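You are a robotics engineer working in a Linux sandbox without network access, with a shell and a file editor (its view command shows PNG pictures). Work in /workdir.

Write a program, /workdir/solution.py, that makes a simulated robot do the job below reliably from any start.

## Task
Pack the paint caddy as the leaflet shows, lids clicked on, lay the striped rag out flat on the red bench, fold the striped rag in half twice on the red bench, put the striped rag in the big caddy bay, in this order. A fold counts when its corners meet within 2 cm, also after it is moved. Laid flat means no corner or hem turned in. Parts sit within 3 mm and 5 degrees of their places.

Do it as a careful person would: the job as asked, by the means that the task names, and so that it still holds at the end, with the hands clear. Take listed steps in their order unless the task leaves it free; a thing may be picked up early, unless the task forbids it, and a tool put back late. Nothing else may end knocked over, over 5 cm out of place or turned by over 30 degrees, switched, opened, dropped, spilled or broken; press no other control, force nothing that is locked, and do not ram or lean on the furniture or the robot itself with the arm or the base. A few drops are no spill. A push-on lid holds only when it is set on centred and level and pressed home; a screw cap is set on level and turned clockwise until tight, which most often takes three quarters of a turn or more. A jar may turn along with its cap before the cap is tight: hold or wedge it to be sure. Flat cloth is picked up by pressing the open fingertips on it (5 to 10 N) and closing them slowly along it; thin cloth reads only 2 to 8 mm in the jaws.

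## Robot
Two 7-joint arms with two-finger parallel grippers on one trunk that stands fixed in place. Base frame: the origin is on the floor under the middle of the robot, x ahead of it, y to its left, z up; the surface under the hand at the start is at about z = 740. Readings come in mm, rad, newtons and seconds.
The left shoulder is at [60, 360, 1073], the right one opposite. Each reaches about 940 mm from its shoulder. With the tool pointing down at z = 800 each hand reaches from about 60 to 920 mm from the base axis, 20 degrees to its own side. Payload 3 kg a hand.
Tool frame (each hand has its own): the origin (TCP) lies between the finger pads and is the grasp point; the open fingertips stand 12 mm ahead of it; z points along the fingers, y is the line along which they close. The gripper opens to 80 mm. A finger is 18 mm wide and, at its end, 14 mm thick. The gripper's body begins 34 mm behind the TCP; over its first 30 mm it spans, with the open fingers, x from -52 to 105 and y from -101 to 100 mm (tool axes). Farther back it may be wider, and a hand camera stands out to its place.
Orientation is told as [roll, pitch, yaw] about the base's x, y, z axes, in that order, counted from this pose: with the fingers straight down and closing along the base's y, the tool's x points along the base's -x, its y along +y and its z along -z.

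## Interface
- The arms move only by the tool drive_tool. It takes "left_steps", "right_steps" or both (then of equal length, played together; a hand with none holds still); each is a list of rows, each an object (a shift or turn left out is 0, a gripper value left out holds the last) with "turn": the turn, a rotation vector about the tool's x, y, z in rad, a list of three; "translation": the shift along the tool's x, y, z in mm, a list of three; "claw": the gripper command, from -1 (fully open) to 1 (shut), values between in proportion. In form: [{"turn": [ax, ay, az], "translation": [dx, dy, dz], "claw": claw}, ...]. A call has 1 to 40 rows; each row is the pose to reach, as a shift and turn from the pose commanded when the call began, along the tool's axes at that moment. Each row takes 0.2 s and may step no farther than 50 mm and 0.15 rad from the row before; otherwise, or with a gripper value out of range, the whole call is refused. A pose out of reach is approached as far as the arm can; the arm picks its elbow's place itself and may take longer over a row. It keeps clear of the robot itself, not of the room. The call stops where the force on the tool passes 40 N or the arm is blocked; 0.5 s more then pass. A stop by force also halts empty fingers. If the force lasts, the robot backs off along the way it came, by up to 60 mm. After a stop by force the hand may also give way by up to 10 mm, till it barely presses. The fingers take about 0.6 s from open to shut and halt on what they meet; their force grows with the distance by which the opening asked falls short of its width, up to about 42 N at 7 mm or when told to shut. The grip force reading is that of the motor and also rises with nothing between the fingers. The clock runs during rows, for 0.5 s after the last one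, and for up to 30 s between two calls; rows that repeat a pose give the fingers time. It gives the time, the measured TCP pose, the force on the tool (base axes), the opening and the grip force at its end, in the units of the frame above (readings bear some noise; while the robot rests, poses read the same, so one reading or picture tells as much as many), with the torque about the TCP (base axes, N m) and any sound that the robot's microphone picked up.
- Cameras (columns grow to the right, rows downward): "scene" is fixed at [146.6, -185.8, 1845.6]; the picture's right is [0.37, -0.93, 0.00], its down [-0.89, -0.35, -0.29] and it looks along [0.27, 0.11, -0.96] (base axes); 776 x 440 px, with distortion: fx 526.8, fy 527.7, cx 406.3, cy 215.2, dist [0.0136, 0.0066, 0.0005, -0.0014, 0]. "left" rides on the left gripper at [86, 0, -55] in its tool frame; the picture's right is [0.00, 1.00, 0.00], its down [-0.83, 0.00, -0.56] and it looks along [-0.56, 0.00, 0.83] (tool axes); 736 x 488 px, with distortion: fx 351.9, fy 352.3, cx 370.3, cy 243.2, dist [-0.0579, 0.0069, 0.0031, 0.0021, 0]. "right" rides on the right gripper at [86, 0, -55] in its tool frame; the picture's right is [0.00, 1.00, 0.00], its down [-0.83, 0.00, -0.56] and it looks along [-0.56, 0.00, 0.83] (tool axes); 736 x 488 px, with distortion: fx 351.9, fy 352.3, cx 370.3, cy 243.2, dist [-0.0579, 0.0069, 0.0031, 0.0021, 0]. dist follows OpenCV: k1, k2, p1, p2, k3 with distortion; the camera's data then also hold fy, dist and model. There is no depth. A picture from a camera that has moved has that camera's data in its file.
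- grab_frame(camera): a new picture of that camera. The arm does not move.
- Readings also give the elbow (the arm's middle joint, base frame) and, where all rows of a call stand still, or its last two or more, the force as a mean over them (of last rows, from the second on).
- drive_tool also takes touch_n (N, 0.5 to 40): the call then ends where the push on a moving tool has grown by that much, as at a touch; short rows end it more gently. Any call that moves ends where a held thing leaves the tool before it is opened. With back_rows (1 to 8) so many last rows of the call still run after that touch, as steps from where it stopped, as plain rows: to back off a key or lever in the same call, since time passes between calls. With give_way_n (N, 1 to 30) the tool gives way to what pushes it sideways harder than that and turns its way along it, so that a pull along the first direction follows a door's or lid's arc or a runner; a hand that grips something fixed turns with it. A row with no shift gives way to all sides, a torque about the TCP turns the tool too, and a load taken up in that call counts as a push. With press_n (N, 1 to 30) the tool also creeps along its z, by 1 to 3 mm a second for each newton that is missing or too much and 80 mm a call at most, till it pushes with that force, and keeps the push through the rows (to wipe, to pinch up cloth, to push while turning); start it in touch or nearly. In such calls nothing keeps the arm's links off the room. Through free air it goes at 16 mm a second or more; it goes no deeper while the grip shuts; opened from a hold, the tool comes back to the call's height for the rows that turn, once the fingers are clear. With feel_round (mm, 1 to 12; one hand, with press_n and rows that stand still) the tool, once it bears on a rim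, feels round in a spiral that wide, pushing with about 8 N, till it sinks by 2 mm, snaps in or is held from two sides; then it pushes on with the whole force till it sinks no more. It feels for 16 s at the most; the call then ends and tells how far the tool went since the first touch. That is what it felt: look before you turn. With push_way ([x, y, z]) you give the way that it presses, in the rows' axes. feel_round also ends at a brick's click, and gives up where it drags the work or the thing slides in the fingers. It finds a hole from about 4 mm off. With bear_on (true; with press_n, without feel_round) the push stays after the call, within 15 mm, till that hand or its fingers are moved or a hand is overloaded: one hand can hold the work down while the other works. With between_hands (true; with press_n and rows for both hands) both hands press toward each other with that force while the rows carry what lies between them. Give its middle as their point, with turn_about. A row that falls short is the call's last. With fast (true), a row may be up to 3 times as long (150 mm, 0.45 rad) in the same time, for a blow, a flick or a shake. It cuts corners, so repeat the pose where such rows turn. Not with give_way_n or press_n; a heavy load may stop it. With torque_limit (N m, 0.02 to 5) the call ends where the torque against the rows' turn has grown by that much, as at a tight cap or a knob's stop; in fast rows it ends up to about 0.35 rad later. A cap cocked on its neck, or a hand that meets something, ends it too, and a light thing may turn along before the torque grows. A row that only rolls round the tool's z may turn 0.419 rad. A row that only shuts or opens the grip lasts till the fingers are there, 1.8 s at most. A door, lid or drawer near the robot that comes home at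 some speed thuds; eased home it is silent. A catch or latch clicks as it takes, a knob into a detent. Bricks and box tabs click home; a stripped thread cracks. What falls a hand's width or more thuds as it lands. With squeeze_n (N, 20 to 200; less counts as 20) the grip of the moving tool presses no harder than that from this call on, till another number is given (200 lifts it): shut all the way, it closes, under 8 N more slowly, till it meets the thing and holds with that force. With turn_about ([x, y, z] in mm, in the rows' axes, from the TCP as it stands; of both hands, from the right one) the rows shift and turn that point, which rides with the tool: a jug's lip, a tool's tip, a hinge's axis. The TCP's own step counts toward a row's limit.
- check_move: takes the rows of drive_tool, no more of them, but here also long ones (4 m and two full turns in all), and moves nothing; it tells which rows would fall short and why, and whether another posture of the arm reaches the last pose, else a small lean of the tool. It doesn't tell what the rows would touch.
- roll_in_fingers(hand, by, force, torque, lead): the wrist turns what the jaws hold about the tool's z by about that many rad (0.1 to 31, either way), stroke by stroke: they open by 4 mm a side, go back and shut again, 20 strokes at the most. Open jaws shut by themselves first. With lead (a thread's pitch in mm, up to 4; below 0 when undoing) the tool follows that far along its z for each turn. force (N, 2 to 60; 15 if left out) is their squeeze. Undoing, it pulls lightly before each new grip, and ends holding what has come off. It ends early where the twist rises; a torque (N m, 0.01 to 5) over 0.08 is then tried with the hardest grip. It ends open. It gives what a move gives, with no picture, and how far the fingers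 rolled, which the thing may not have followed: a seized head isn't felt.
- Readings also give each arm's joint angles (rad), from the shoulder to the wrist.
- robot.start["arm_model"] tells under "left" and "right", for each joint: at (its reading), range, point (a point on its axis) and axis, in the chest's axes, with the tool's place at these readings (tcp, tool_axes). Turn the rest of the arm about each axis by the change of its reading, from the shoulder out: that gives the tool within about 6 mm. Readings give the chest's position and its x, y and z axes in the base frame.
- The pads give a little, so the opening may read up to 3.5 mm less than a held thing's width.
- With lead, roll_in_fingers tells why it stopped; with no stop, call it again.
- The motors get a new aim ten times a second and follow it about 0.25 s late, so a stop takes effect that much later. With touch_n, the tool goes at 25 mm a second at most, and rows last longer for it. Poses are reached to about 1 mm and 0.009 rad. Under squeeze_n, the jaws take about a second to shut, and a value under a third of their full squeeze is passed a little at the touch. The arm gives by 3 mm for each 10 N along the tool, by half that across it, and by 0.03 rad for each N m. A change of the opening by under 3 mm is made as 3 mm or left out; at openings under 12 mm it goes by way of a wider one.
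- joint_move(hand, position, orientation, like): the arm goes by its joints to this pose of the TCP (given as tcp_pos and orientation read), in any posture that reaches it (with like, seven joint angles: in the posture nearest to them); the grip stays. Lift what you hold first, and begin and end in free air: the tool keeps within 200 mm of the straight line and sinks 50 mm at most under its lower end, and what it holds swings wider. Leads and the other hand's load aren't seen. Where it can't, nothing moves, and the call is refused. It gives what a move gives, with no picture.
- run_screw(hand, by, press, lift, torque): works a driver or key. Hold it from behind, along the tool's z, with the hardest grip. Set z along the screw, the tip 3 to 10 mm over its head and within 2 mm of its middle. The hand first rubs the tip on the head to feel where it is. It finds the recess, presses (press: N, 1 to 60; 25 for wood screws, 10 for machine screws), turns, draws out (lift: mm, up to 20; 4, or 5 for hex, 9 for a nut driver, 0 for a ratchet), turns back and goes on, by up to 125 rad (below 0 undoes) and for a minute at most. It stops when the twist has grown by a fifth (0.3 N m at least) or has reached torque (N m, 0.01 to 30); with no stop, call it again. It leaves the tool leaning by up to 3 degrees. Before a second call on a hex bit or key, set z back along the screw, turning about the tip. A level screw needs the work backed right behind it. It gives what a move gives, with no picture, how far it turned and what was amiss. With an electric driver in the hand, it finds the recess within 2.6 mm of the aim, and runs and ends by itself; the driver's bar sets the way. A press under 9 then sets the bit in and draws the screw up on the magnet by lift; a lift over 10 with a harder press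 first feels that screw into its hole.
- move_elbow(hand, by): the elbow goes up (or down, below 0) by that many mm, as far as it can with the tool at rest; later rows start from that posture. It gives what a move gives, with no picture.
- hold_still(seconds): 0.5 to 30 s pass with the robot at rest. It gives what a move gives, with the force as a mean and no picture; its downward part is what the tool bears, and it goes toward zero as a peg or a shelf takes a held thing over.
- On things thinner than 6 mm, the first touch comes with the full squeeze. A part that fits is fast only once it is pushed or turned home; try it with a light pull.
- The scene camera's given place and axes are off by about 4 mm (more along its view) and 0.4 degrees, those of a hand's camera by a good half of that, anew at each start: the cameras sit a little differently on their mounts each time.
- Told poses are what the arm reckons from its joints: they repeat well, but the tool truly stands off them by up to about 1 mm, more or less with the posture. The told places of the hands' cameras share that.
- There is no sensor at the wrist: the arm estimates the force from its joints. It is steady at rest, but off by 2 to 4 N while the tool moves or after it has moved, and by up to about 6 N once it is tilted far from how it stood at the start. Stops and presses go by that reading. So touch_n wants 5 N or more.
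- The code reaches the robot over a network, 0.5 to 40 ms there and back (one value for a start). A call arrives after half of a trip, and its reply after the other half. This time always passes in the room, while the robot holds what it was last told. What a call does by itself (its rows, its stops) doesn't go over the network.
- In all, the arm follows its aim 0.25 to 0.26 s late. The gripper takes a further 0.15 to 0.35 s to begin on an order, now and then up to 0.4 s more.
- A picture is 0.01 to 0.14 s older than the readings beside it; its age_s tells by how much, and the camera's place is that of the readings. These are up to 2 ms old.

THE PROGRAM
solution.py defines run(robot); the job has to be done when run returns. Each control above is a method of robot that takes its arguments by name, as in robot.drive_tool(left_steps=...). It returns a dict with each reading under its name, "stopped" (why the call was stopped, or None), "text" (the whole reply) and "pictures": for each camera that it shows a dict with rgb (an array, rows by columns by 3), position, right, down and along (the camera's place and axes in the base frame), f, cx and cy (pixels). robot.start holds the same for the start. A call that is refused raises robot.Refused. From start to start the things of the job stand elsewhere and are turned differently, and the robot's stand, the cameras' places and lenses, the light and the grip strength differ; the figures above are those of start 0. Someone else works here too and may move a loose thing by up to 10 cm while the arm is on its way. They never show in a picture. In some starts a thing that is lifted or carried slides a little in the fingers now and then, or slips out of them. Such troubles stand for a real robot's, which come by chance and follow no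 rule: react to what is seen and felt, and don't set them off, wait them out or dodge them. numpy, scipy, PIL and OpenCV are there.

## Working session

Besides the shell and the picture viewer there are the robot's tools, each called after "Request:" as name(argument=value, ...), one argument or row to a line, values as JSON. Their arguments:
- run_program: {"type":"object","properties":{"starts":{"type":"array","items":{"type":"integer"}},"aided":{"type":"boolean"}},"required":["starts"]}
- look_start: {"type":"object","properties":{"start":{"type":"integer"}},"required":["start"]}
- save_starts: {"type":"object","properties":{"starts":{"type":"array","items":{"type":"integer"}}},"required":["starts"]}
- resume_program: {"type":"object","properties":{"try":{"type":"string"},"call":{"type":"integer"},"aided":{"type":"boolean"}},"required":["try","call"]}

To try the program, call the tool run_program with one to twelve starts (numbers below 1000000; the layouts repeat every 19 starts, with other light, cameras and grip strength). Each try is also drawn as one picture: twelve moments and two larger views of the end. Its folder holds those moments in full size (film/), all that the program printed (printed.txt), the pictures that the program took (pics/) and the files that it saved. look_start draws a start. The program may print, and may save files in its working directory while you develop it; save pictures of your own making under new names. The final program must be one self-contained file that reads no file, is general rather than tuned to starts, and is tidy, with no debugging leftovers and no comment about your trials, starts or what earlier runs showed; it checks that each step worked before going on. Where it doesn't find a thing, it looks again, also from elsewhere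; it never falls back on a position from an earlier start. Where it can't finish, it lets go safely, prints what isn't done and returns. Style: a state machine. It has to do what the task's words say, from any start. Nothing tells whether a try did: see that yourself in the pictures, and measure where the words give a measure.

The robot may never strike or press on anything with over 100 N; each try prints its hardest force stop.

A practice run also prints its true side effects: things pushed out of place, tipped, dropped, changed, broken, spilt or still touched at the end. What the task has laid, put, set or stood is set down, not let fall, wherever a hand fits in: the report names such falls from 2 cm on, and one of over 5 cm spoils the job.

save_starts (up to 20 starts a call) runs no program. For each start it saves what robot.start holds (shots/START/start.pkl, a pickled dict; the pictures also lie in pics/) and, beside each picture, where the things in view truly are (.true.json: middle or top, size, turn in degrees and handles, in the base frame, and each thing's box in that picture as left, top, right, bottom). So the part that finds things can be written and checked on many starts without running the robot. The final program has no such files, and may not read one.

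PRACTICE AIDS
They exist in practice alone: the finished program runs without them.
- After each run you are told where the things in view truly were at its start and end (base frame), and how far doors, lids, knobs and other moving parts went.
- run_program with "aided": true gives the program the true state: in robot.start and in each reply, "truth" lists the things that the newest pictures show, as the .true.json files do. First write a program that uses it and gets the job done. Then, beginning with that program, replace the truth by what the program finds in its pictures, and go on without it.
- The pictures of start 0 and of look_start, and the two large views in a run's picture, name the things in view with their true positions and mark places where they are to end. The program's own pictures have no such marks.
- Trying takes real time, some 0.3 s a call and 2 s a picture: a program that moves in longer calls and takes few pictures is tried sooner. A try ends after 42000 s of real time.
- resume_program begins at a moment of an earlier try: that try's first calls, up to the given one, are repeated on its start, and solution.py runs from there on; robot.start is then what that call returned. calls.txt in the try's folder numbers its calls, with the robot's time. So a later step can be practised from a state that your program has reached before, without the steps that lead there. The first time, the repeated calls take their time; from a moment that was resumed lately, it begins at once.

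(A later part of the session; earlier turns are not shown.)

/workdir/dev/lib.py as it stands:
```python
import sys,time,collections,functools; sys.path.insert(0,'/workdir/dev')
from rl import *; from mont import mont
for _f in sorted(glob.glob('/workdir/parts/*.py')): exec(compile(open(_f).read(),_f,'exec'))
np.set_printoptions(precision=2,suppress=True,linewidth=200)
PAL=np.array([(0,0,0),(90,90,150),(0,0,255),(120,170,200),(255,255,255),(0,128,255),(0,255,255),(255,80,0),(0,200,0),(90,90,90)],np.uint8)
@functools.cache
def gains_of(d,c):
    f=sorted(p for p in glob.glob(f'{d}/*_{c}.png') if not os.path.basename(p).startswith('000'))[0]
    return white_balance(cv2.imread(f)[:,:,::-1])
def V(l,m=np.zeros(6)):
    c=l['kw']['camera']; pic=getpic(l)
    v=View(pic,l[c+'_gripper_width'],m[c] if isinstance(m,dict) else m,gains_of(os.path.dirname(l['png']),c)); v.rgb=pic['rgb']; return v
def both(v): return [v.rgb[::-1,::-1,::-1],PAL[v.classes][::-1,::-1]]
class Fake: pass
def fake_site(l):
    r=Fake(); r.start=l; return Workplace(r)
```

```bash
cd /workdir; cp -r runs/061_start* data/; for d in data/061_start*; do echo $d $(grep -E "^(CRASH|real|Done|Not done)" $d/printed.txt | cut -c1-700); done
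```

```text
data/061_start190 CRASH state) | File "solution.py", line 2671, in run_states | return _rs(robot, {k: wrap_(k, f) for k, f in steps.items()}, state) | File "solution.py", line 2570, in run_states | state = steps[state]() | File "solution.py", line 2667, in g | return f() | File "solution.py", line 2405, in fold_over | self.stroke_hem(lane, grips, FOLD_INSETS[folds], onward) | File "solution.py", line 2696, in _stroke | _sh(self, *a); T(self.site, 'stroked', subframe(self.last, -a[-1], 0), 'left'); self.site.robot.grab_frame(cam | File "solution.py", line 2734, in _sh | self.site.robot.f2 = getattr(self.site.robot, 'f2', self.site.robot.layout) + 1 | TypeError: unsupported operand type(s) for +: 'function' and real 1527
data/061_start191 CRASH state) | File "solution.py", line 2671, in run_states | return _rs(robot, {k: wrap_(k, f) for k, f in steps.items()}, state) | File "solution.py", line 2570, in run_states | state = steps[state]() | File "solution.py", line 2667, in g | return f() | File "solution.py", line 2405, in fold_over | self.stroke_hem(lane, grips, FOLD_INSETS[folds], onward) | File "solution.py", line 2696, in _stroke | _sh(self, *a); T(self.site, 'stroked', subframe(self.last, -a[-1], 0), 'left'); self.site.robot.grab_frame(cam | File "solution.py", line 2734, in _sh | self.site.robot.f2 = getattr(self.site.robot, 'f2', self.site.robot.layout) + 1 | TypeError: unsupported operand type(s) for +: 'function' and real 5058
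data/061_start193 CRASH state) | File "solution.py", line 2671, in run_states | return _rs(robot, {k: wrap_(k, f) for k, f in steps.items()}, state) | File "solution.py", line 2570, in run_states | state = steps[state]() | File "solution.py", line 2667, in g | return f() | File "solution.py", line 2405, in fold_over | self.stroke_hem(lane, grips, FOLD_INSETS[folds], onward) | File "solution.py", line 2696, in _stroke | _sh(self, *a); T(self.site, 'stroked', subframe(self.last, -a[-1], 0), 'left'); self.site.robot.grab_frame(cam | File "solution.py", line 2734, in _sh | self.site.robot.f2 = getattr(self.site.robot, 'f2', self.site.robot.layout) + 1 | TypeError: unsupported operand type(s) for +: 'function' and real 2598
data/061_start194 CRASH Traceback (most recent call last): | File "solution.py", line 2784, in run | try: _run(spy) | File "solution.py", line 2604, in run | state = run_states(robot, folding, state) | File "solution.py", line 2671, in run_states | return _rs(robot, {k: wrap_(k, f) for k, f in steps.items()}, state) | File "solution.py", line 2570, in run_states | state = steps[state]() | File "solution.py", line 2666, in g | if _tm.time() - robot.t0 > CAP and k.name not in ('READ_RAG', 'CHECK_BAY', 'STOW_RAG', 'UNCURL_RAG', 'TURN_RAG | RuntimeError: cap real 5455
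data/061_start196 CRASH state) | File "solution.py", line 2671, in run_states | return _rs(robot, {k: wrap_(k, f) for k, f in steps.items()}, state) | File "solution.py", line 2570, in run_states | state = steps[state]() | File "solution.py", line 2667, in g | return f() | File "solution.py", line 2405, in fold_over | self.stroke_hem(lane, grips, FOLD_INSETS[folds], onward) | File "solution.py", line 2696, in _stroke | _sh(self, *a); T(self.site, 'stroked', subframe(self.last, -a[-1], 0), 'left'); self.site.robot.grab_frame(cam | File "solution.py", line 2734, in _sh | self.site.robot.f2 = getattr(self.site.robot, 'f2', self.site.robot.layout) + 1 | TypeError: unsupported operand type(s) for +: 'function' and real 4725
data/061_start198 CRASH Traceback (most recent call last): | File "solution.py", line 2784, in run | try: _run(spy) | File "solution.py", line 2604, in run | state = run_states(robot, folding, state) | File "solution.py", line 2671, in run_states | return _rs(robot, {k: wrap_(k, f) for k, f in steps.items()}, state) | File "solution.py", line 2570, in run_states | state = steps[state]() | File "solution.py", line 2666, in g | if _tm.time() - robot.t0 > CAP and k.name not in ('READ_RAG', 'CHECK_BAY', 'STOW_RAG', 'UNCURL_RAG', 'TURN_RAG | RuntimeError: cap real 5494
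data/061_start200 CRASH Traceback (most recent call last): | File "solution.py", line 2784, in run | try: _run(spy) | File "solution.py", line 2604, in run | state = run_states(robot, folding, state) | File "solution.py", line 2671, in run_states | return _rs(robot, {k: wrap_(k, f) for k, f in steps.items()}, state) | File "solution.py", line 2570, in run_states | state = steps[state]() | File "solution.py", line 2666, in g | if _tm.time() - robot.t0 > CAP and k.name not in ('READ_RAG', 'CHECK_BAY', 'STOW_RAG', 'UNCURL_RAG', 'TURN_RAG | RuntimeError: cap real 5493
data/061_start202 CRASH state) | File "solution.py", line 2671, in run_states | return _rs(robot, {k: wrap_(k, f) for k, f in steps.items()}, state) | File "solution.py", line 2570, in run_states | state = steps[state]() | File "solution.py", line 2667, in g | return f() | File "solution.py", line 2405, in fold_over | self.stroke_hem(lane, grips, FOLD_INSETS[folds], onward) | File "solution.py", line 2696, in _stroke | _sh(self, *a); T(self.site, 'stroked', subframe(self.last, -a[-1], 0), 'left'); self.site.robot.grab_frame(cam | File "solution.py", line 2734, in _sh | self.site.robot.f2 = getattr(self.site.robot, 'f2', self.site.robot.layout) + 1 | TypeError: unsupported operand type(s) for +: 'function' and real 1314
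data/061_start203 CRASH state) | File "solution.py", line 2671, in run_states | return _rs(robot, {k: wrap_(k, f) for k, f in steps.items()}, state) | File "solution.py", line 2570, in run_states | state = steps[state]() | File "solution.py", line 2667, in g | return f() | File "solution.py", line 2405, in fold_over | self.stroke_hem(lane, grips, FOLD_INSETS[folds], onward) | File "solution.py", line 2696, in _stroke | _sh(self, *a); T(self.site, 'stroked', subframe(self.last, -a[-1], 0), 'left'); self.site.robot.grab_frame(cam | File "solution.py", line 2734, in _sh | self.site.robot.f2 = getattr(self.site.robot, 'f2', self.site.robot.layout) + 1 | TypeError: unsupported operand type(s) for +: 'function' and real 3015
data/061_start205 CRASH state) | File "solution.py", line 2671, in run_states | return _rs(robot, {k: wrap_(k, f) for k, f in steps.items()}, state) | File "solution.py", line 2570, in run_states | state = steps[state]() | File "solution.py", line 2667, in g | return f() | File "solution.py", line 2405, in fold_over | self.stroke_hem(lane, grips, FOLD_INSETS[folds], onward) | File "solution.py", line 2696, in _stroke | _sh(self, *a); T(self.site, 'stroked', subframe(self.last, -a[-1], 0), 'left'); self.site.robot.grab_frame(cam | File "solution.py", line 2734, in _sh | self.site.robot.f2 = getattr(self.site.robot, 'f2', self.site.robot.layout) + 1 | TypeError: unsupported operand type(s) for +: 'function' and real 3368
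data/061_start207 CRASH state) | File "solution.py", line 2671, in run_states | return _rs(robot, {k: wrap_(k, f) for k, f in steps.items()}, state) | File "solution.py", line 2570, in run_states | state = steps[state]() | File "solution.py", line 2667, in g | return f() | File "solution.py", line 2405, in fold_over | self.stroke_hem(lane, grips, FOLD_INSETS[folds], onward) | File "solution.py", line 2696, in _stroke | _sh(self, *a); T(self.site, 'stroked', subframe(self.last, -a[-1], 0), 'left'); self.site.robot.grab_frame(cam | File "solution.py", line 2734, in _sh | self.site.robot.f2 = getattr(self.site.robot, 'f2', self.site.robot.layout) + 1 | TypeError: unsupported operand type(s) for +: 'function' and real 3208
data/061_start208 CRASH state) | File "solution.py", line 2671, in run_states | return _rs(robot, {k: wrap_(k, f) for k, f in steps.items()}, state) | File "solution.py", line 2570, in run_states | state = steps[state]() | File "solution.py", line 2667, in g | return f() | File "solution.py", line 2405, in fold_over | self.stroke_hem(lane, grips, FOLD_INSETS[folds], onward) | File "solution.py", line 2696, in _stroke | _sh(self, *a); T(self.site, 'stroked', subframe(self.last, -a[-1], 0), 'left'); self.site.robot.grab_frame(cam | File "solution.py", line 2734, in _sh | self.site.robot.f2 = getattr(self.site.robot, 'f2', self.site.robot.layout) + 1 | TypeError: unsupported operand type(s) for +: 'function' and real 2838
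```

```bash
cd /workdir/dev; python3 - <<'E'
import glob,re
ab=dict(READ_RAG='',HANG_RAG='H',SPAN_RAG='N',SPREAD_RAG='S',SMOOTH_RAG='m',FOLD_ONCE=' F1 ',FOLD_TWICE=' F2 ',RECOVER='!',STOW_RAG='W',CHECK_BAY='B',UNCURL_RAG='u',TURN_RAG='t',CENTRE_RAG='c')
for run in ('059','061'):
  for d in sorted(glob.glob(f'/workdir/data/{run}_start*')):
    t=''
    for l in open(d+'/printed.txt'):
        if l.startswith('=='): t+=ab.get(l.split()[1],'')
    print(d[-3:],t)
E
python3 s_q.py 061; grep -h "^Setback" ../data/061_start*/printed.txt | cut -c1-110 | sed 's/[0-9.]\+ N/X N/' | sort | uniq -c | sort -rn
```

```text
171 H!HHNSm F1  F2 uWtWBcBHNSm F1  F2 uWtWBcBH!HHHHNSmmSm F1  F2 uWtWB
172 HNSmmSm F1  F2 uWtWBcBHHNSm F1  F2 uWtWBcBHHHHNSmmSm F1 HNSmmSm F1 HH
173 HNSm F1 HHHHHNSSmm F1  F2 uWtWBHHHHHNSmmSmmSmm!HNSSmmSm
174 HNSmmSm F1 HNSmmS!HHHHHNSSmmSmmSmmHNS!SSHH!H!HNSSmmSm
176 HNSmmSmmSm F1 HNSmmSm F1  F2 uWtWBHHHHNSmmSm F1 SmmSmmHNSmmSm
178 HNSmm F1  F2 uWtWBHN!SmmSm F1  F2 uWtWBcBHHHHNSm F1  F2 uWtWBcB
180 H!HHNSmmSmmSm F1 HNSmmSm F1  F2 uWtWBcBHNS!HHNHNHNSmmSmmSmmSmmHNSm
182 !HNHNSm F1 H!HH!HHN!HNSmmSmmSm F1  F2 uWtWBcBHNSmmS!HNSm F1  F2 uWtWBcB
183 HNS!mmSm F1 HNSmmSm F1  F2 uWtWBcBHHHHHNSSm F1  F2 uWtWBcB
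185 HHNS!HNSSmm F1 HNSmmSm F1  F2 uWtWBcBHNSmmSmmSSmmHNSSmmSSmmH
187 !H!HNHNSm F1  F2 uWtWBHNSmmSmmSmmSmmHNSmmSmmSmmSmmHNSmmS
189 !!!!H!HNHNSSmmSmm F1  F2 uWtWBcBHHHNSm F1  F2 uWtWBcBHHHN!SSm F1  F2 HHH
190 !!HNSm F1  F2 
191 HNSSSSHNSmmmSmmm!!HNHNHNSmmSmmmSmm F1  F2 
193 !!!!!!!!!!!!!!!!!!!!!!!!!!HNSm F1  F2 
194 !!!HHNSm F1 HN!HNSSmmSmmmSmmmHNSmmmSmmSmmmSmmH!SSSSH
196 HNSmmmSmmSmmmSmmHNSmmSmmm!!HNSmmmSmmSmm F1  F2 
198 HNSmmSm F1 HHHNSSmmSmmSmmmHNHNSmmmSmmmSm F1  F2 HH
200 !!HNS!HNS!HHNS!S!HHNS!SSS!HNSmm!!!H!!Sm F1 HHH
202 HNSm F1  F2 
203 !HNHNSm F1 HNSmmSm F1  F2 
205 H!HHNHNSm F1  F2 HNHNSmmSm F1  F2 
207 !!HNSmmSm F1 HNSmmSm F1  F2 
208 H!H!HNHN!H!HHNSmmSm F1  F2 
190.1 flat 427 431 292 298 | F1 296 299 222 216 g   2   5   6   4 near   7  -2 far  -9  -8
191.1 flat 428 430 291 296 | F1 300 295 219 215 g   2   2   3   1 near  -3   2 far  -3  -5
193.1 flat 437 429 296 298 | F1 298 294 218 222 g   3   3   3   1 near  -3   2 far   2  -3
194.1 flat 424 434 290 298 | F1 296 295 226 207 g   1   3   1   6 near -20  26 far -12  -1
196.1 flat 429 432 290 299 | F1 299 293 218 219 g   4   3   1   2 near  -1  22 far   7 -10
198.1 flat 435 434 295 294 | F1 297 299 218 220 g   3   3   3   9 near  10  -8 far  -5  -6
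198.2 flat 435 434 290 294 | F1 296 298 220 219 g   3   2   3   7 near   3  -2 far  -5  -5
200.1 flat 433 437 294 296 | F1 296 294 221 219 g   4   4   1  10 near -10  12 far   0  -4
202.1 flat 428 434 293 293 | F1 298 292 216 221 g   2   1   1   3 near  -8   3 far   5   0
203.1 flat 436 430 289 293 | F1 287 301 222 216 g   4   4   4   6 near   9  -1 far  -7  -3
203.2 flat 436 436 296 295 | F1 298 298 217 219 g   2   4   2   3 near   5   0 far   5  -3
205.1 flat 432 435 293 295 | F1 300 290 217 218 g   4   4   1   1 near   4   4 far   1 -11
205.2 flat 435 432 290 292 | F1 295 294 218 219 g   6   1   1   4 near   7   2 far  -2  -5
207.1 flat 432 435 294 300 | F1 299 295 225 212 g   5   2  13   3 near -13   4 far  -5 -15
207.2 flat 434 436 293 298 | F1 295 302 219 219 g   2   3   8   0 near   0  -4 far -12 -12
208.1 flat 427 434 294 292 | F1 298 294 218 219 g   3   3   2   5 near   2   0 far   7  -3
     22 Setback in PICK: the green pot is no longer where it was
      5 Setback in SPREAD_RAG: the rag's edge does not come taut
      4 Setback in SET_DOWN: the move was stopped (stopped in row 5 (left hand): the held thing left the tool; the com
      4 Setback in READ_RAG: the move was stopped (stopped in row 5 (left hand): the force on the tool passed its limi
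      4 Setback in HANG_RAG: the rag is not in the left hand
      2 Setback in SEAT_POT: the move was stopped (stopped in row 5 (right hand): the held thing left the tool; the co
      1 Setback in TRIM_BRUSH: the brush does not come to its place
      1 Setback in SPREAD_RAG: the rag is not in the left hand
      1 Setback in SPAN_RAG: the rag is not in the right hand
      1 Setback in SPAN_RAG: the move was stopped (stopped in row 9 (left hand): the held thing left the tool; the com
      1 Setback in SET_DOWN: the move was stopped (stopped in row 7 (left hand): the held thing left the tool; the com
      1 Setback in SET_DOWN: the move was stopped (stopped in row 4 (left hand): the held thing left the tool; the com
      1 Setback in SET_DOWN: the green pot did not come to rest on the bench
      1 Setback in SEAT_POT: the move was stopped (stopped in row 4 (right hand): the held thing left the tool; the co
      1 Setback in SEAT_POT: the move was stopped (stopped in row 13 (right hand): the held thing left the tool; the c
      1 Setback in SEARCH: a hand fell short of its aim
      1 Setback in READ_RAG: the move was stopped (stopped in row 8 (left hand): the force on the tool passed its limi
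      1 Setback in READ_RAG: the move was stopped (stopped in row 7 (left hand): the force on the tool passed its limi
      1 Setback in READ_RAG: the move was stopped (stopped in row 2 (left hand): the force on the tool passed its limi
      1 Setback in READ_RAG: the move was stopped (stopped in row 10 (left hand): the force on the tool passed its lim
      1 Setback in PICK: the orange pot is no longer where it was
      1 Setback in HANG_RAG: the move was stopped (stopped in row 9 (left hand): the held thing left the tool; the com
      1 Setback in HANG_RAG: the move was stopped (stopped in row 2 (left hand): the force on the tool passed its limi
```

```bash
cd /workdir/dev; cat v_fail.py; cat s_flip.py | head -40; for s in 191 194 196 198; do echo; echo $s; grep -E "^(== (SPREAD|SMOOTH|HANG|SPAN|FOLD)|QUAD 0|RAG (gone|ironed))" ../data/061_start$s/printed.txt | cut -c1-150 | sed 's/\.0//g' | head -70; done | head -150
```

```text
import re
from lib import *
ims=[]
for d in sorted(glob.glob(f'/workdir/data/{sys.argv[1]}_start*')):
    L={l['n']:l for l in readlog(d)}; T=open(d+'/printed.txt').read().split('\n'); blocks=[]
    for line in T:
        if line.startswith('=='): blocks.append([line.split()[1]])
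        m=re.match(r'\s+#(\d+) ',line)
        if m and blocks and L.get(int(m.group(1)),{}).get('call')=='grab_frame': blocks[-1].append(L[int(m.group(1))])
    for i,B in enumerate(blocks[:-1]):
        if B[0]=='READ_RAG' and blocks[i-1][0]=='SMOOTH_RAG' and blocks[i+1][0] in('SPREAD_RAG','HANG_RAG') and len(B)>1:
            l=B[1]; t=tr(l,'striped rag'); v=V(l)
            c=np.array(t['own_corners'],float)
            mid,size,deg=cv2.minAreaRect(c[:,:2].astype(np.float32)); a=np.radians(deg)+(np.pi/2 if size[0]>size[1] else 0); a=wrap(a,np.pi)
            fr=np.array([*c[:,:2].mean(0),a]); xs,ys=np.arange(185,-185,-1.4),np.arange(260,-260,-1.4)
            loc=np.stack(np.meshgrid(xs,ys,indexing='ij'),-1); w=placed(fr,loc.reshape(-1,2)); cells=np.c_[w,np.full(len(w),743.)]
            px=v.project(cells).reshape(loc.shape).astype(np.float32)
            im=cv2.remap(v.rgb[:,:,::-1].copy(),px[...,0],px[...,1],cv2.INTER_LINEAR)
            for k,q in enumerate(within(fr,c)):
                p=(int((260-q[1])/1.4),int((185-q[0])/1.4)); cv2.circle(im,p,3,(0,255,0),1); cv2.putText(im,f'{k}:{q[2]-740:.0f}',(p[0]-20,p[1]+(18 if q[0]<0 else -8)),0,0.45,(0,255,255),1)
            cv2.putText(im,f"{d[-3:]} #{l['n']} {t['lies_open']}",(120,14),0,0.5,(255,255,255),1)
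            ims.append(im)
print(len(ims))
for k in range(0,len(ims),20): mont(ims[k:k+20],f'/workdir/view/sp{k//20}.png',5,1.0)
from lib import *
import re,ast
res=collections.defaultdict(list)
for run in sys.argv[1:]:
  for d in sorted(glob.glob(f'/workdir/data/{run}_start*')):
    L={l['n']:l for l in readlog(d)}; T=open(d+'/printed.txt').read().split('\n'); s=d.split('start')[1]; n=0; q=None; prev=''; hist=''
    for i,line in enumerate(T):
        m=re.match(r'\s+#(\d+) ',line)
        if m: n=int(m.group(1))
        if line.startswith('QUAD'): q=line
        if line.startswith('== SPREAD'):
            l=L[n]; fr=between(np.array(l['right_tcp_pos']),np.array(l['left_tcp_pos'])); c=within(fr,np.array(tr(l,'striped rag')['centre'],float)); facing=-int(np.sign(c[0]))
            before=tr(l,'striped rag')['lies_open']; way=None; qs=[]; ok=None
            for l2 in T[i+1:]:
                m=re.match(r'\s+#(\d+) ',l2)
                if m: k=int(m.group(1))
                if l2.startswith('RAG over') and way is None:
                    l=L[k]; fr=between(np.array(l['right_tcp_pos']),np.array(l['left_tcp_pos'])); way=-int(np.sign(within(fr,np.array(tr(l,'striped rag')['centre'],float))[0]))
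                if l2.startswith('QUAD'):
                    m=re.match(r'QUAD (\d) (\w+) (\[\[.*?\]\]) (\[.*?\]) (\S+)',l2); a=np.array(ast.literal_eval(m.group(3))); qs.append(f"{a[0].min():.0f}/{a[1].min():.0f}/{a[1].max():.0f} g{np.array(ast.literal_eval(m.group(4))).astype(int)}")
                if l2.startswith('==') and l2.split()[1] in('SPREAD_RAG','HANG_RAG','FOLD_ONCE'): ok=l2.split()[1]=='FOLD_ONCE'; break
            if way is None or ok is None: continue
            res[(way!=facing,way,before>0.8)].append(ok)
            print(s,f'open {before:.2f} facing {facing:2d} way {way:2d}','FLIP' if way!=facing else '    ','OK ' if ok else '-- ',' > '.join(qs))
for k,v in sorted(res.items()): print('flip,way,re',k,sum(v),len(v))

191
QUAD 0 False [[300, 236], [164, 155]] [85, 54, 3, 11] 0.757 [48, 38, 18, 60]  lifts 0
== HANG_RAG  410
== SPAN_RAG  580
QUAD 0 False [[259, 355], [222, 146]] [52, 2, 2, 12] 115 [74, 21, 13, 41]  lifts 2
== SPREAD_RAG  856
RAG gone [[718, 438, 25], [512, 431, 1], [428, 71, 1], [683, 58, 9]] 0.8 35 w [40.3, 40.1] # 279
QUAD 0 False [[412, 399], [277, 240]] [35, 8, 6, 1] 0.988 [71, 23, 16, 20]  lifts 3
== SPREAD_RAG  1091
RAG gone [[529, 461, 8], [641, 439, 3], [618, 17, 2], [456, 57, 7]] 0.69 34 w [40.3, 39.9] # 308
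QUAD 0 False [[413, 438], [221, 200]] [17, 4, 1, 5] 0.995 [38, 20, 17, 16]  lifts 4
== SPREAD_RAG  1282
RAG gone [[625, 441, 15], [535, 465, 3], [464, 45, 1], [628, 32, 3]] 0.7 22 w [40.1, 39.7] # 335
QUAD 0 False [[436, 430], [226, 199]] [5, 1, 6, 14] 0.994 [17, 16, 18, 16]  lifts 5
== SPREAD_RAG  1489
RAG gone [[515, 461, 1], [660, 423, 2], [626, 10, 8], [461, 39, 4]] 0.75 18 w [40.1, 40.3] # 362
QUAD 0 False [[432, 430], [226, 221]] [9, 5, 1, 1] 1 [16, 18, 18, 10]  lifts 6
== HANG_RAG  1635
== SPAN_RAG  1807
QUAD 0 False [[321, 415], [239, 140]] [18, 17, 7, 8] 0.957 [23, 14, 26, 22]  lifts 8
== SPREAD_RAG  2064
RAG gone [[668, 417, 10], [449, 429, 1], [368, 24, 1], [574, 59, 6]] 0.88 27 w [39.9, 39.5] # 418
QUAD 0 False [[433, 428], [265, 267]] [20, 6, 34, 1] 0.986 [36, 20, 58, 16]  lifts 9
== SMOOTH_RAG  2236
QUAD 0 False [[435, 428], [296, 293]] [20, 5, 56, 1] 0.971 [38, 18, 125, 10]  lifts 9
== SMOOTH_RAG  2377
RAG ironed ['left'] [-0.64, 0.76] [[479, 375, 759]]
QUAD 0 False [[434, 429], [295, 293]] [13, 5, 58, 2] 0.972 [18, 18, 125, 10]  lifts 9
== SMOOTH_RAG  2420
RAG ironed ['left'] [-0.67, 0.74] [[482, 377, 759]]
QUAD 0 False [[433, 430], [296, 293]] [3, 5, 58, 2] 0.974 [18, 18, 126, 7]  lifts 9
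== SPREAD_RAG  2493
RAG gone [[414, 474, 2], [688, 439, 16], [653, 14, 13], [436, 89, 1]] 0.97 18 w [40.1, 39.7] # 496
QUAD 0 False [[434, 433], [295, 293]] [5, 47, 1, 10] 0.982 [18, 65, 8, 18]  lifts 10
== SMOOTH_RAG  2610
QUAD 0 False [[436, 435], [295, 293]] [4, 46, 1, 2] 0.985 [16, 98, 10, 18]  lifts 10
== SMOOTH_RAG  2662
QUAD 0 False [[436, 435], [294, 293]] [4, 47, 0, 1] 0.985 [16, 101, 13, 13]  lifts 10
== SMOOTH_RAG  2664
QUAD 0 False [[436, 434], [295, 293]] [4, 47, 1, 2] 0.984 [16, 101, 13, 16]  lifts 10
QUAD 0 False [[434, 435], [293, 293]] [4, 46, 0, 1] 0.985 [18, 98, 10, 16]  lifts 10
QUAD 0 False [[436, 435], [291, 294]] [6, 47, 1, 2] 0.983 [16, 95, 13, 13]  lifts 10
== HANG_RAG  2741
== SPAN_RAG  2857
QUAD 0 False [[368, 434], [276, 260]] [186, 10, 14, 23] 0.611 [45, 43, 13, 23]  lifts 12
== HANG_RAG  3029
== SPAN_RAG  3158
QUAD 0 False [[349, 251], [225, 153]] [11, 12, 9, 23] 145 [28, 13, 13, 119]  lifts 14
== HANG_RAG  3321
== SPAN_RAG  3479
QUAD 0 False [[377, 256], [214, 207]] [3, 2, 33, 13] 0.985 [22, 10, 17, 30]  lifts 16
== SPREAD_RAG  3658
RAG gone [[455, 442, 15], [698, 393, 1], [684, 53, 7], [410, 102, 20]] 0.86 25 w [40.1, 40.1] # 663
QUAD 0 False [[391, 378], [294, 295]] [5, 8, 1, 16] 0.994 [16, 8, 11, 26]  lifts 17
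== SMOOTH_RAG  3823
QUAD 0 False [[392, 384], [291, 296]] [2, 7, 0, 14] 0.994 [13, 10, 10, 26]  lifts 17
== SMOOTH_RAG  3904
RAG ironed ['left'] [-0.81, -0.59] [[466, 113, 759]]
RAG ironed ['left'] [-0.59, 0.81] [[519, 455, 759]]
RAG ironed ['left'] [-0.16, -0.99] [[506, 131, 759]]
RAG ironed ['left'] [0.16, 0.99] [[553, 426, 759]]
RAG ironed ['left'] [-0.16, -0.99] [[600, 116, 759]]
RAG ironed ['left'] [0.16, 0.99] [[647, 411, 759]]
RAG ironed ['left'] [0.59, -0.81] [[633, 87, 759]]
RAG ironed ['left'] [0.81, 0.59] [[687, 429, 759]]
QUAD 0 False [[384, 380], [291, 298]] [2, 11, 0, 10] 0.996 [14, 10, 10, 23]  lifts 17
== SPREAD_RAG  4147
RAG gone [[615, 413, 10], [429, 468, 1], [395, 54, 1], [644, 41, 25]] 0.88 28 w [39.7, 40.3] # 777
QUAD 0 False [[433, 433], [262, 269]] [21, 8, 3, 30] 0.987 [43, 14, 14, 21]  lifts 18
== SMOOTH_RAG  4277
QUAD 0 False [[433, 426], [260, 270]] [17, 7, 2, 3] 0.996 [41, 21, 14, 14]  lifts 18

194
QUAD 0 False [[247, 278], [165, 83]] [12, 14, 11, 17] 0.916 [43, 39, 16, 37]  lifts 0
== HANG_RAG  470
== HANG_RAG  641
== SPAN_RAG  804
QUAD 0 False [[432, 362], [224, 230]] [18, 1, 33, 93] 0.85 [59, 13, 28, 51]  lifts 3
== SPREAD_RAG  1028
RAG gone [[398, 38, 8], [680, -2, 1], [749, 423, 2], [472, 450, 17]] 0.96 17 w [40.5, 40.2] # 325
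QUAD 0 True [[425, 433], [291, 297]] [5, 0, 4, 10] 0.994 [10, 16, 16, 13]  lifts 4
== SMOOTH_RAG  1209
QUAD 0 True [[424, 434], [290, 298]] [2, 1, 5, 10] 0.997 [16, 16, 16, 16]  lifts 4
== FOLD_ONCE  1287
RAG gone [[19, -133, 32], [-6, 137, 17], [1, 142, 2], [5, -148, 13]] 0.48 32 w [40.5, 40.5] # 371
== HANG_RAG  1508
== SPAN_RAG  1726
QUAD 0 False [[182, 246], [183, 196]] [8, 43, 10, 16] 0.746 [30, 67, 16, 56]  lifts 8
== HANG_RAG  1924
== SPAN_RAG  2135
QUAD 0 False [[470, 410], [150, 189]] [8, 7, 64, 86] 0.743 [16, 12, 26, 27]  lifts 10
== SPREAD_RAG  2400
RAG gone [[451, 33, 3], [594, 47, 1], [732, 420, 12], [465, 436, 17]] 0.81 27 w [40, 39.9] # 470
QUAD 0 False [[403, 433], [218, 304]] [13, 5, 33, 17] 0.973 [27, 21, 55, 13]  lifts 11
== SPREAD_RAG  2607
RAG gone [[678, -22, 2], [455, 58, 4], [487, 445, 36], [744, 402, 1]] 0.85 36 w [39.9, 39.8] # 498
QUAD 0 False [[438, 434], [243, 269]] [5, 5, 5, 7] 0.998 [10, 12, 13, 22]  lifts 12
== SMOOTH_RAG  2716
QUAD 0 False [[440, 432], [234, 303]] [9, 1, 5, 4] 0.996 [21, 11, 16, 18]  lifts 12
== SMOOTH_RAG  2807
RAG ironed ['left'] [-0.8, -0.6] [[460, 82, 759]]
RAG ironed ['left'] [-0.99, 0.14] [[488, 104, 759]]
RAG ironed ['left'] [-0.99, 0.14] [[499, 187, 759]]
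RAG ironed ['left'] [-0.99, 0.14] [[510, 269, 759]]
QUAD 0 False [[426, 438], [278, 297]] [7, 33, 6, 6] 0.963 [19, 13, 13, 21]  lifts 12
== SPREAD_RAG  3014
RAG gone [[438, 32, 17], [688, 45, 1], [760, 432, 11], [493, 462, 14]] 0.97 17 w [40.5, 40.5] # 591
QUAD 0 False [[438, 434], [300, 291]] [10, 13, 29, 2] 0.987 [20, 10, 65, 13]  lifts 13
== SMOOTH_RAG  3130
QUAD 0 False [[437, 434], [300, 295]] [3, 3, 30, 2] 0.994 [17, 13, 70, 16]  lifts 13
== SMOOTH_RAG  3206
RAG ironed ['left'] [0.57, -0.82] [[668, 75, 759]]
QUAD 0 False [[438, 433], [298, 295]] [3, 6, 30, 3] 0.993 [17, 13, 78, 16]  lifts 13
== SMOOTH_RAG  3237
RAG ironed ['left'] [0.63, -0.78] [[669, 63, 759]]
QUAD 0 False [[437, 434], [297, 294]] [3, 5, 28, 3] 0.994 [18, 13, 74, 16]  lifts 13
== SPREAD_RAG  3315
RAG gone [[705, -22, 1], [460, 58, 7], [473, 442, 3], [757, 413, 1]] 0.98 16 w [39.9, 39.8] # 661
QUAD 0 False [[430, 439], [297, 292]] [5, 29, 7, 5] 0.992 [20, 58, 17, 18]  lifts 14
== SMOOTH_RAG  3447
QUAD 0 False [[430, 438], [299, 291]] [4, 13, 6, 4] 0.999 [20, 37, 13, 20]  lifts 14
== SMOOTH_RAG  3519
RAG ironed ['left'] [-0.79, -0.61] [[483, 74, 759]]
QUAD 0 False [[429, 438], [297, 292]] [4, 4, 7, 3] 1 [17, 27, 14, 20]  lifts 14
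== SMOOTH_RAG  3559
RAG ironed ['left'] [-0.79, -0.62] [[484, 75, 759]]
QUAD 0 False [[428, 438], [297, 292]] [4, 3, 7, 4] 1 [20, 27, 17, 20]  lifts 14
== HANG_RAG  3593
== SPAN_RAG  3727
QUAD 0 False [[428, 313], [272, 185]] [4, 7, 52, 19] 0.912 [44, 18, 14, 41]  lifts 16
== SPREAD_RAG  3958
RAG gone [[438, 30, 15], [705, 40, 4], [754, 432, 9], [481, 448, 15]] 0.96 16 w [40.2, 40] # 762
QUAD 0 False [[437, 431], [297, 289]] [4, 11, 19, 6] 0.99 [26, 10, 24, 16]  lifts 17
== SMOOTH_RAG  4104
QUAD 0 False [[439, 435], [298, 293]] [1, 3, 25, 5] 0.995 [21, 13, 31, 16]  lifts 17
== SMOOTH_RAG  4148
RAG ironed ['left'] [0.56, -0.83] [[679, 68, 759]]
QUAD 0 False [[439, 432], [298, 293]] [1, 4, 23, 5] 0.995 [18, 13, 13, 16]  lifts 17
== SMOOTH_RAG  4184
RAG ironed ['left'] [0.56, -0.83] [[684, 62, 759]]
QUAD 0 False [[439, 433], [297, 292]] [1, 4, 23, 6] 0.995 [21, 13, 18, 21]  lifts 17
== SPREAD_RAG  4262
RAG gone [[685, 4, 1], [455, 57, 2], [448, 447, 1], [734, 433, 1]] 0.94 16 w [40.3, 39.6] # 833

196
QUAD 0 False [[244, 281], [164, 84]] [11, 12, 10, 20] 0.911 [38, 30, 14, 43]  lifts 0
== HANG_RAG  425
== SPAN_RAG  536
QUAD 0 False [[373, 243], [224, 230]] [13, 1, 1, 41] 1.107 [14, 13, 60, 33]  lifts 2
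```

```bash
cd /workdir/dev; python3 v_fail.py 061
```

```text
28
```

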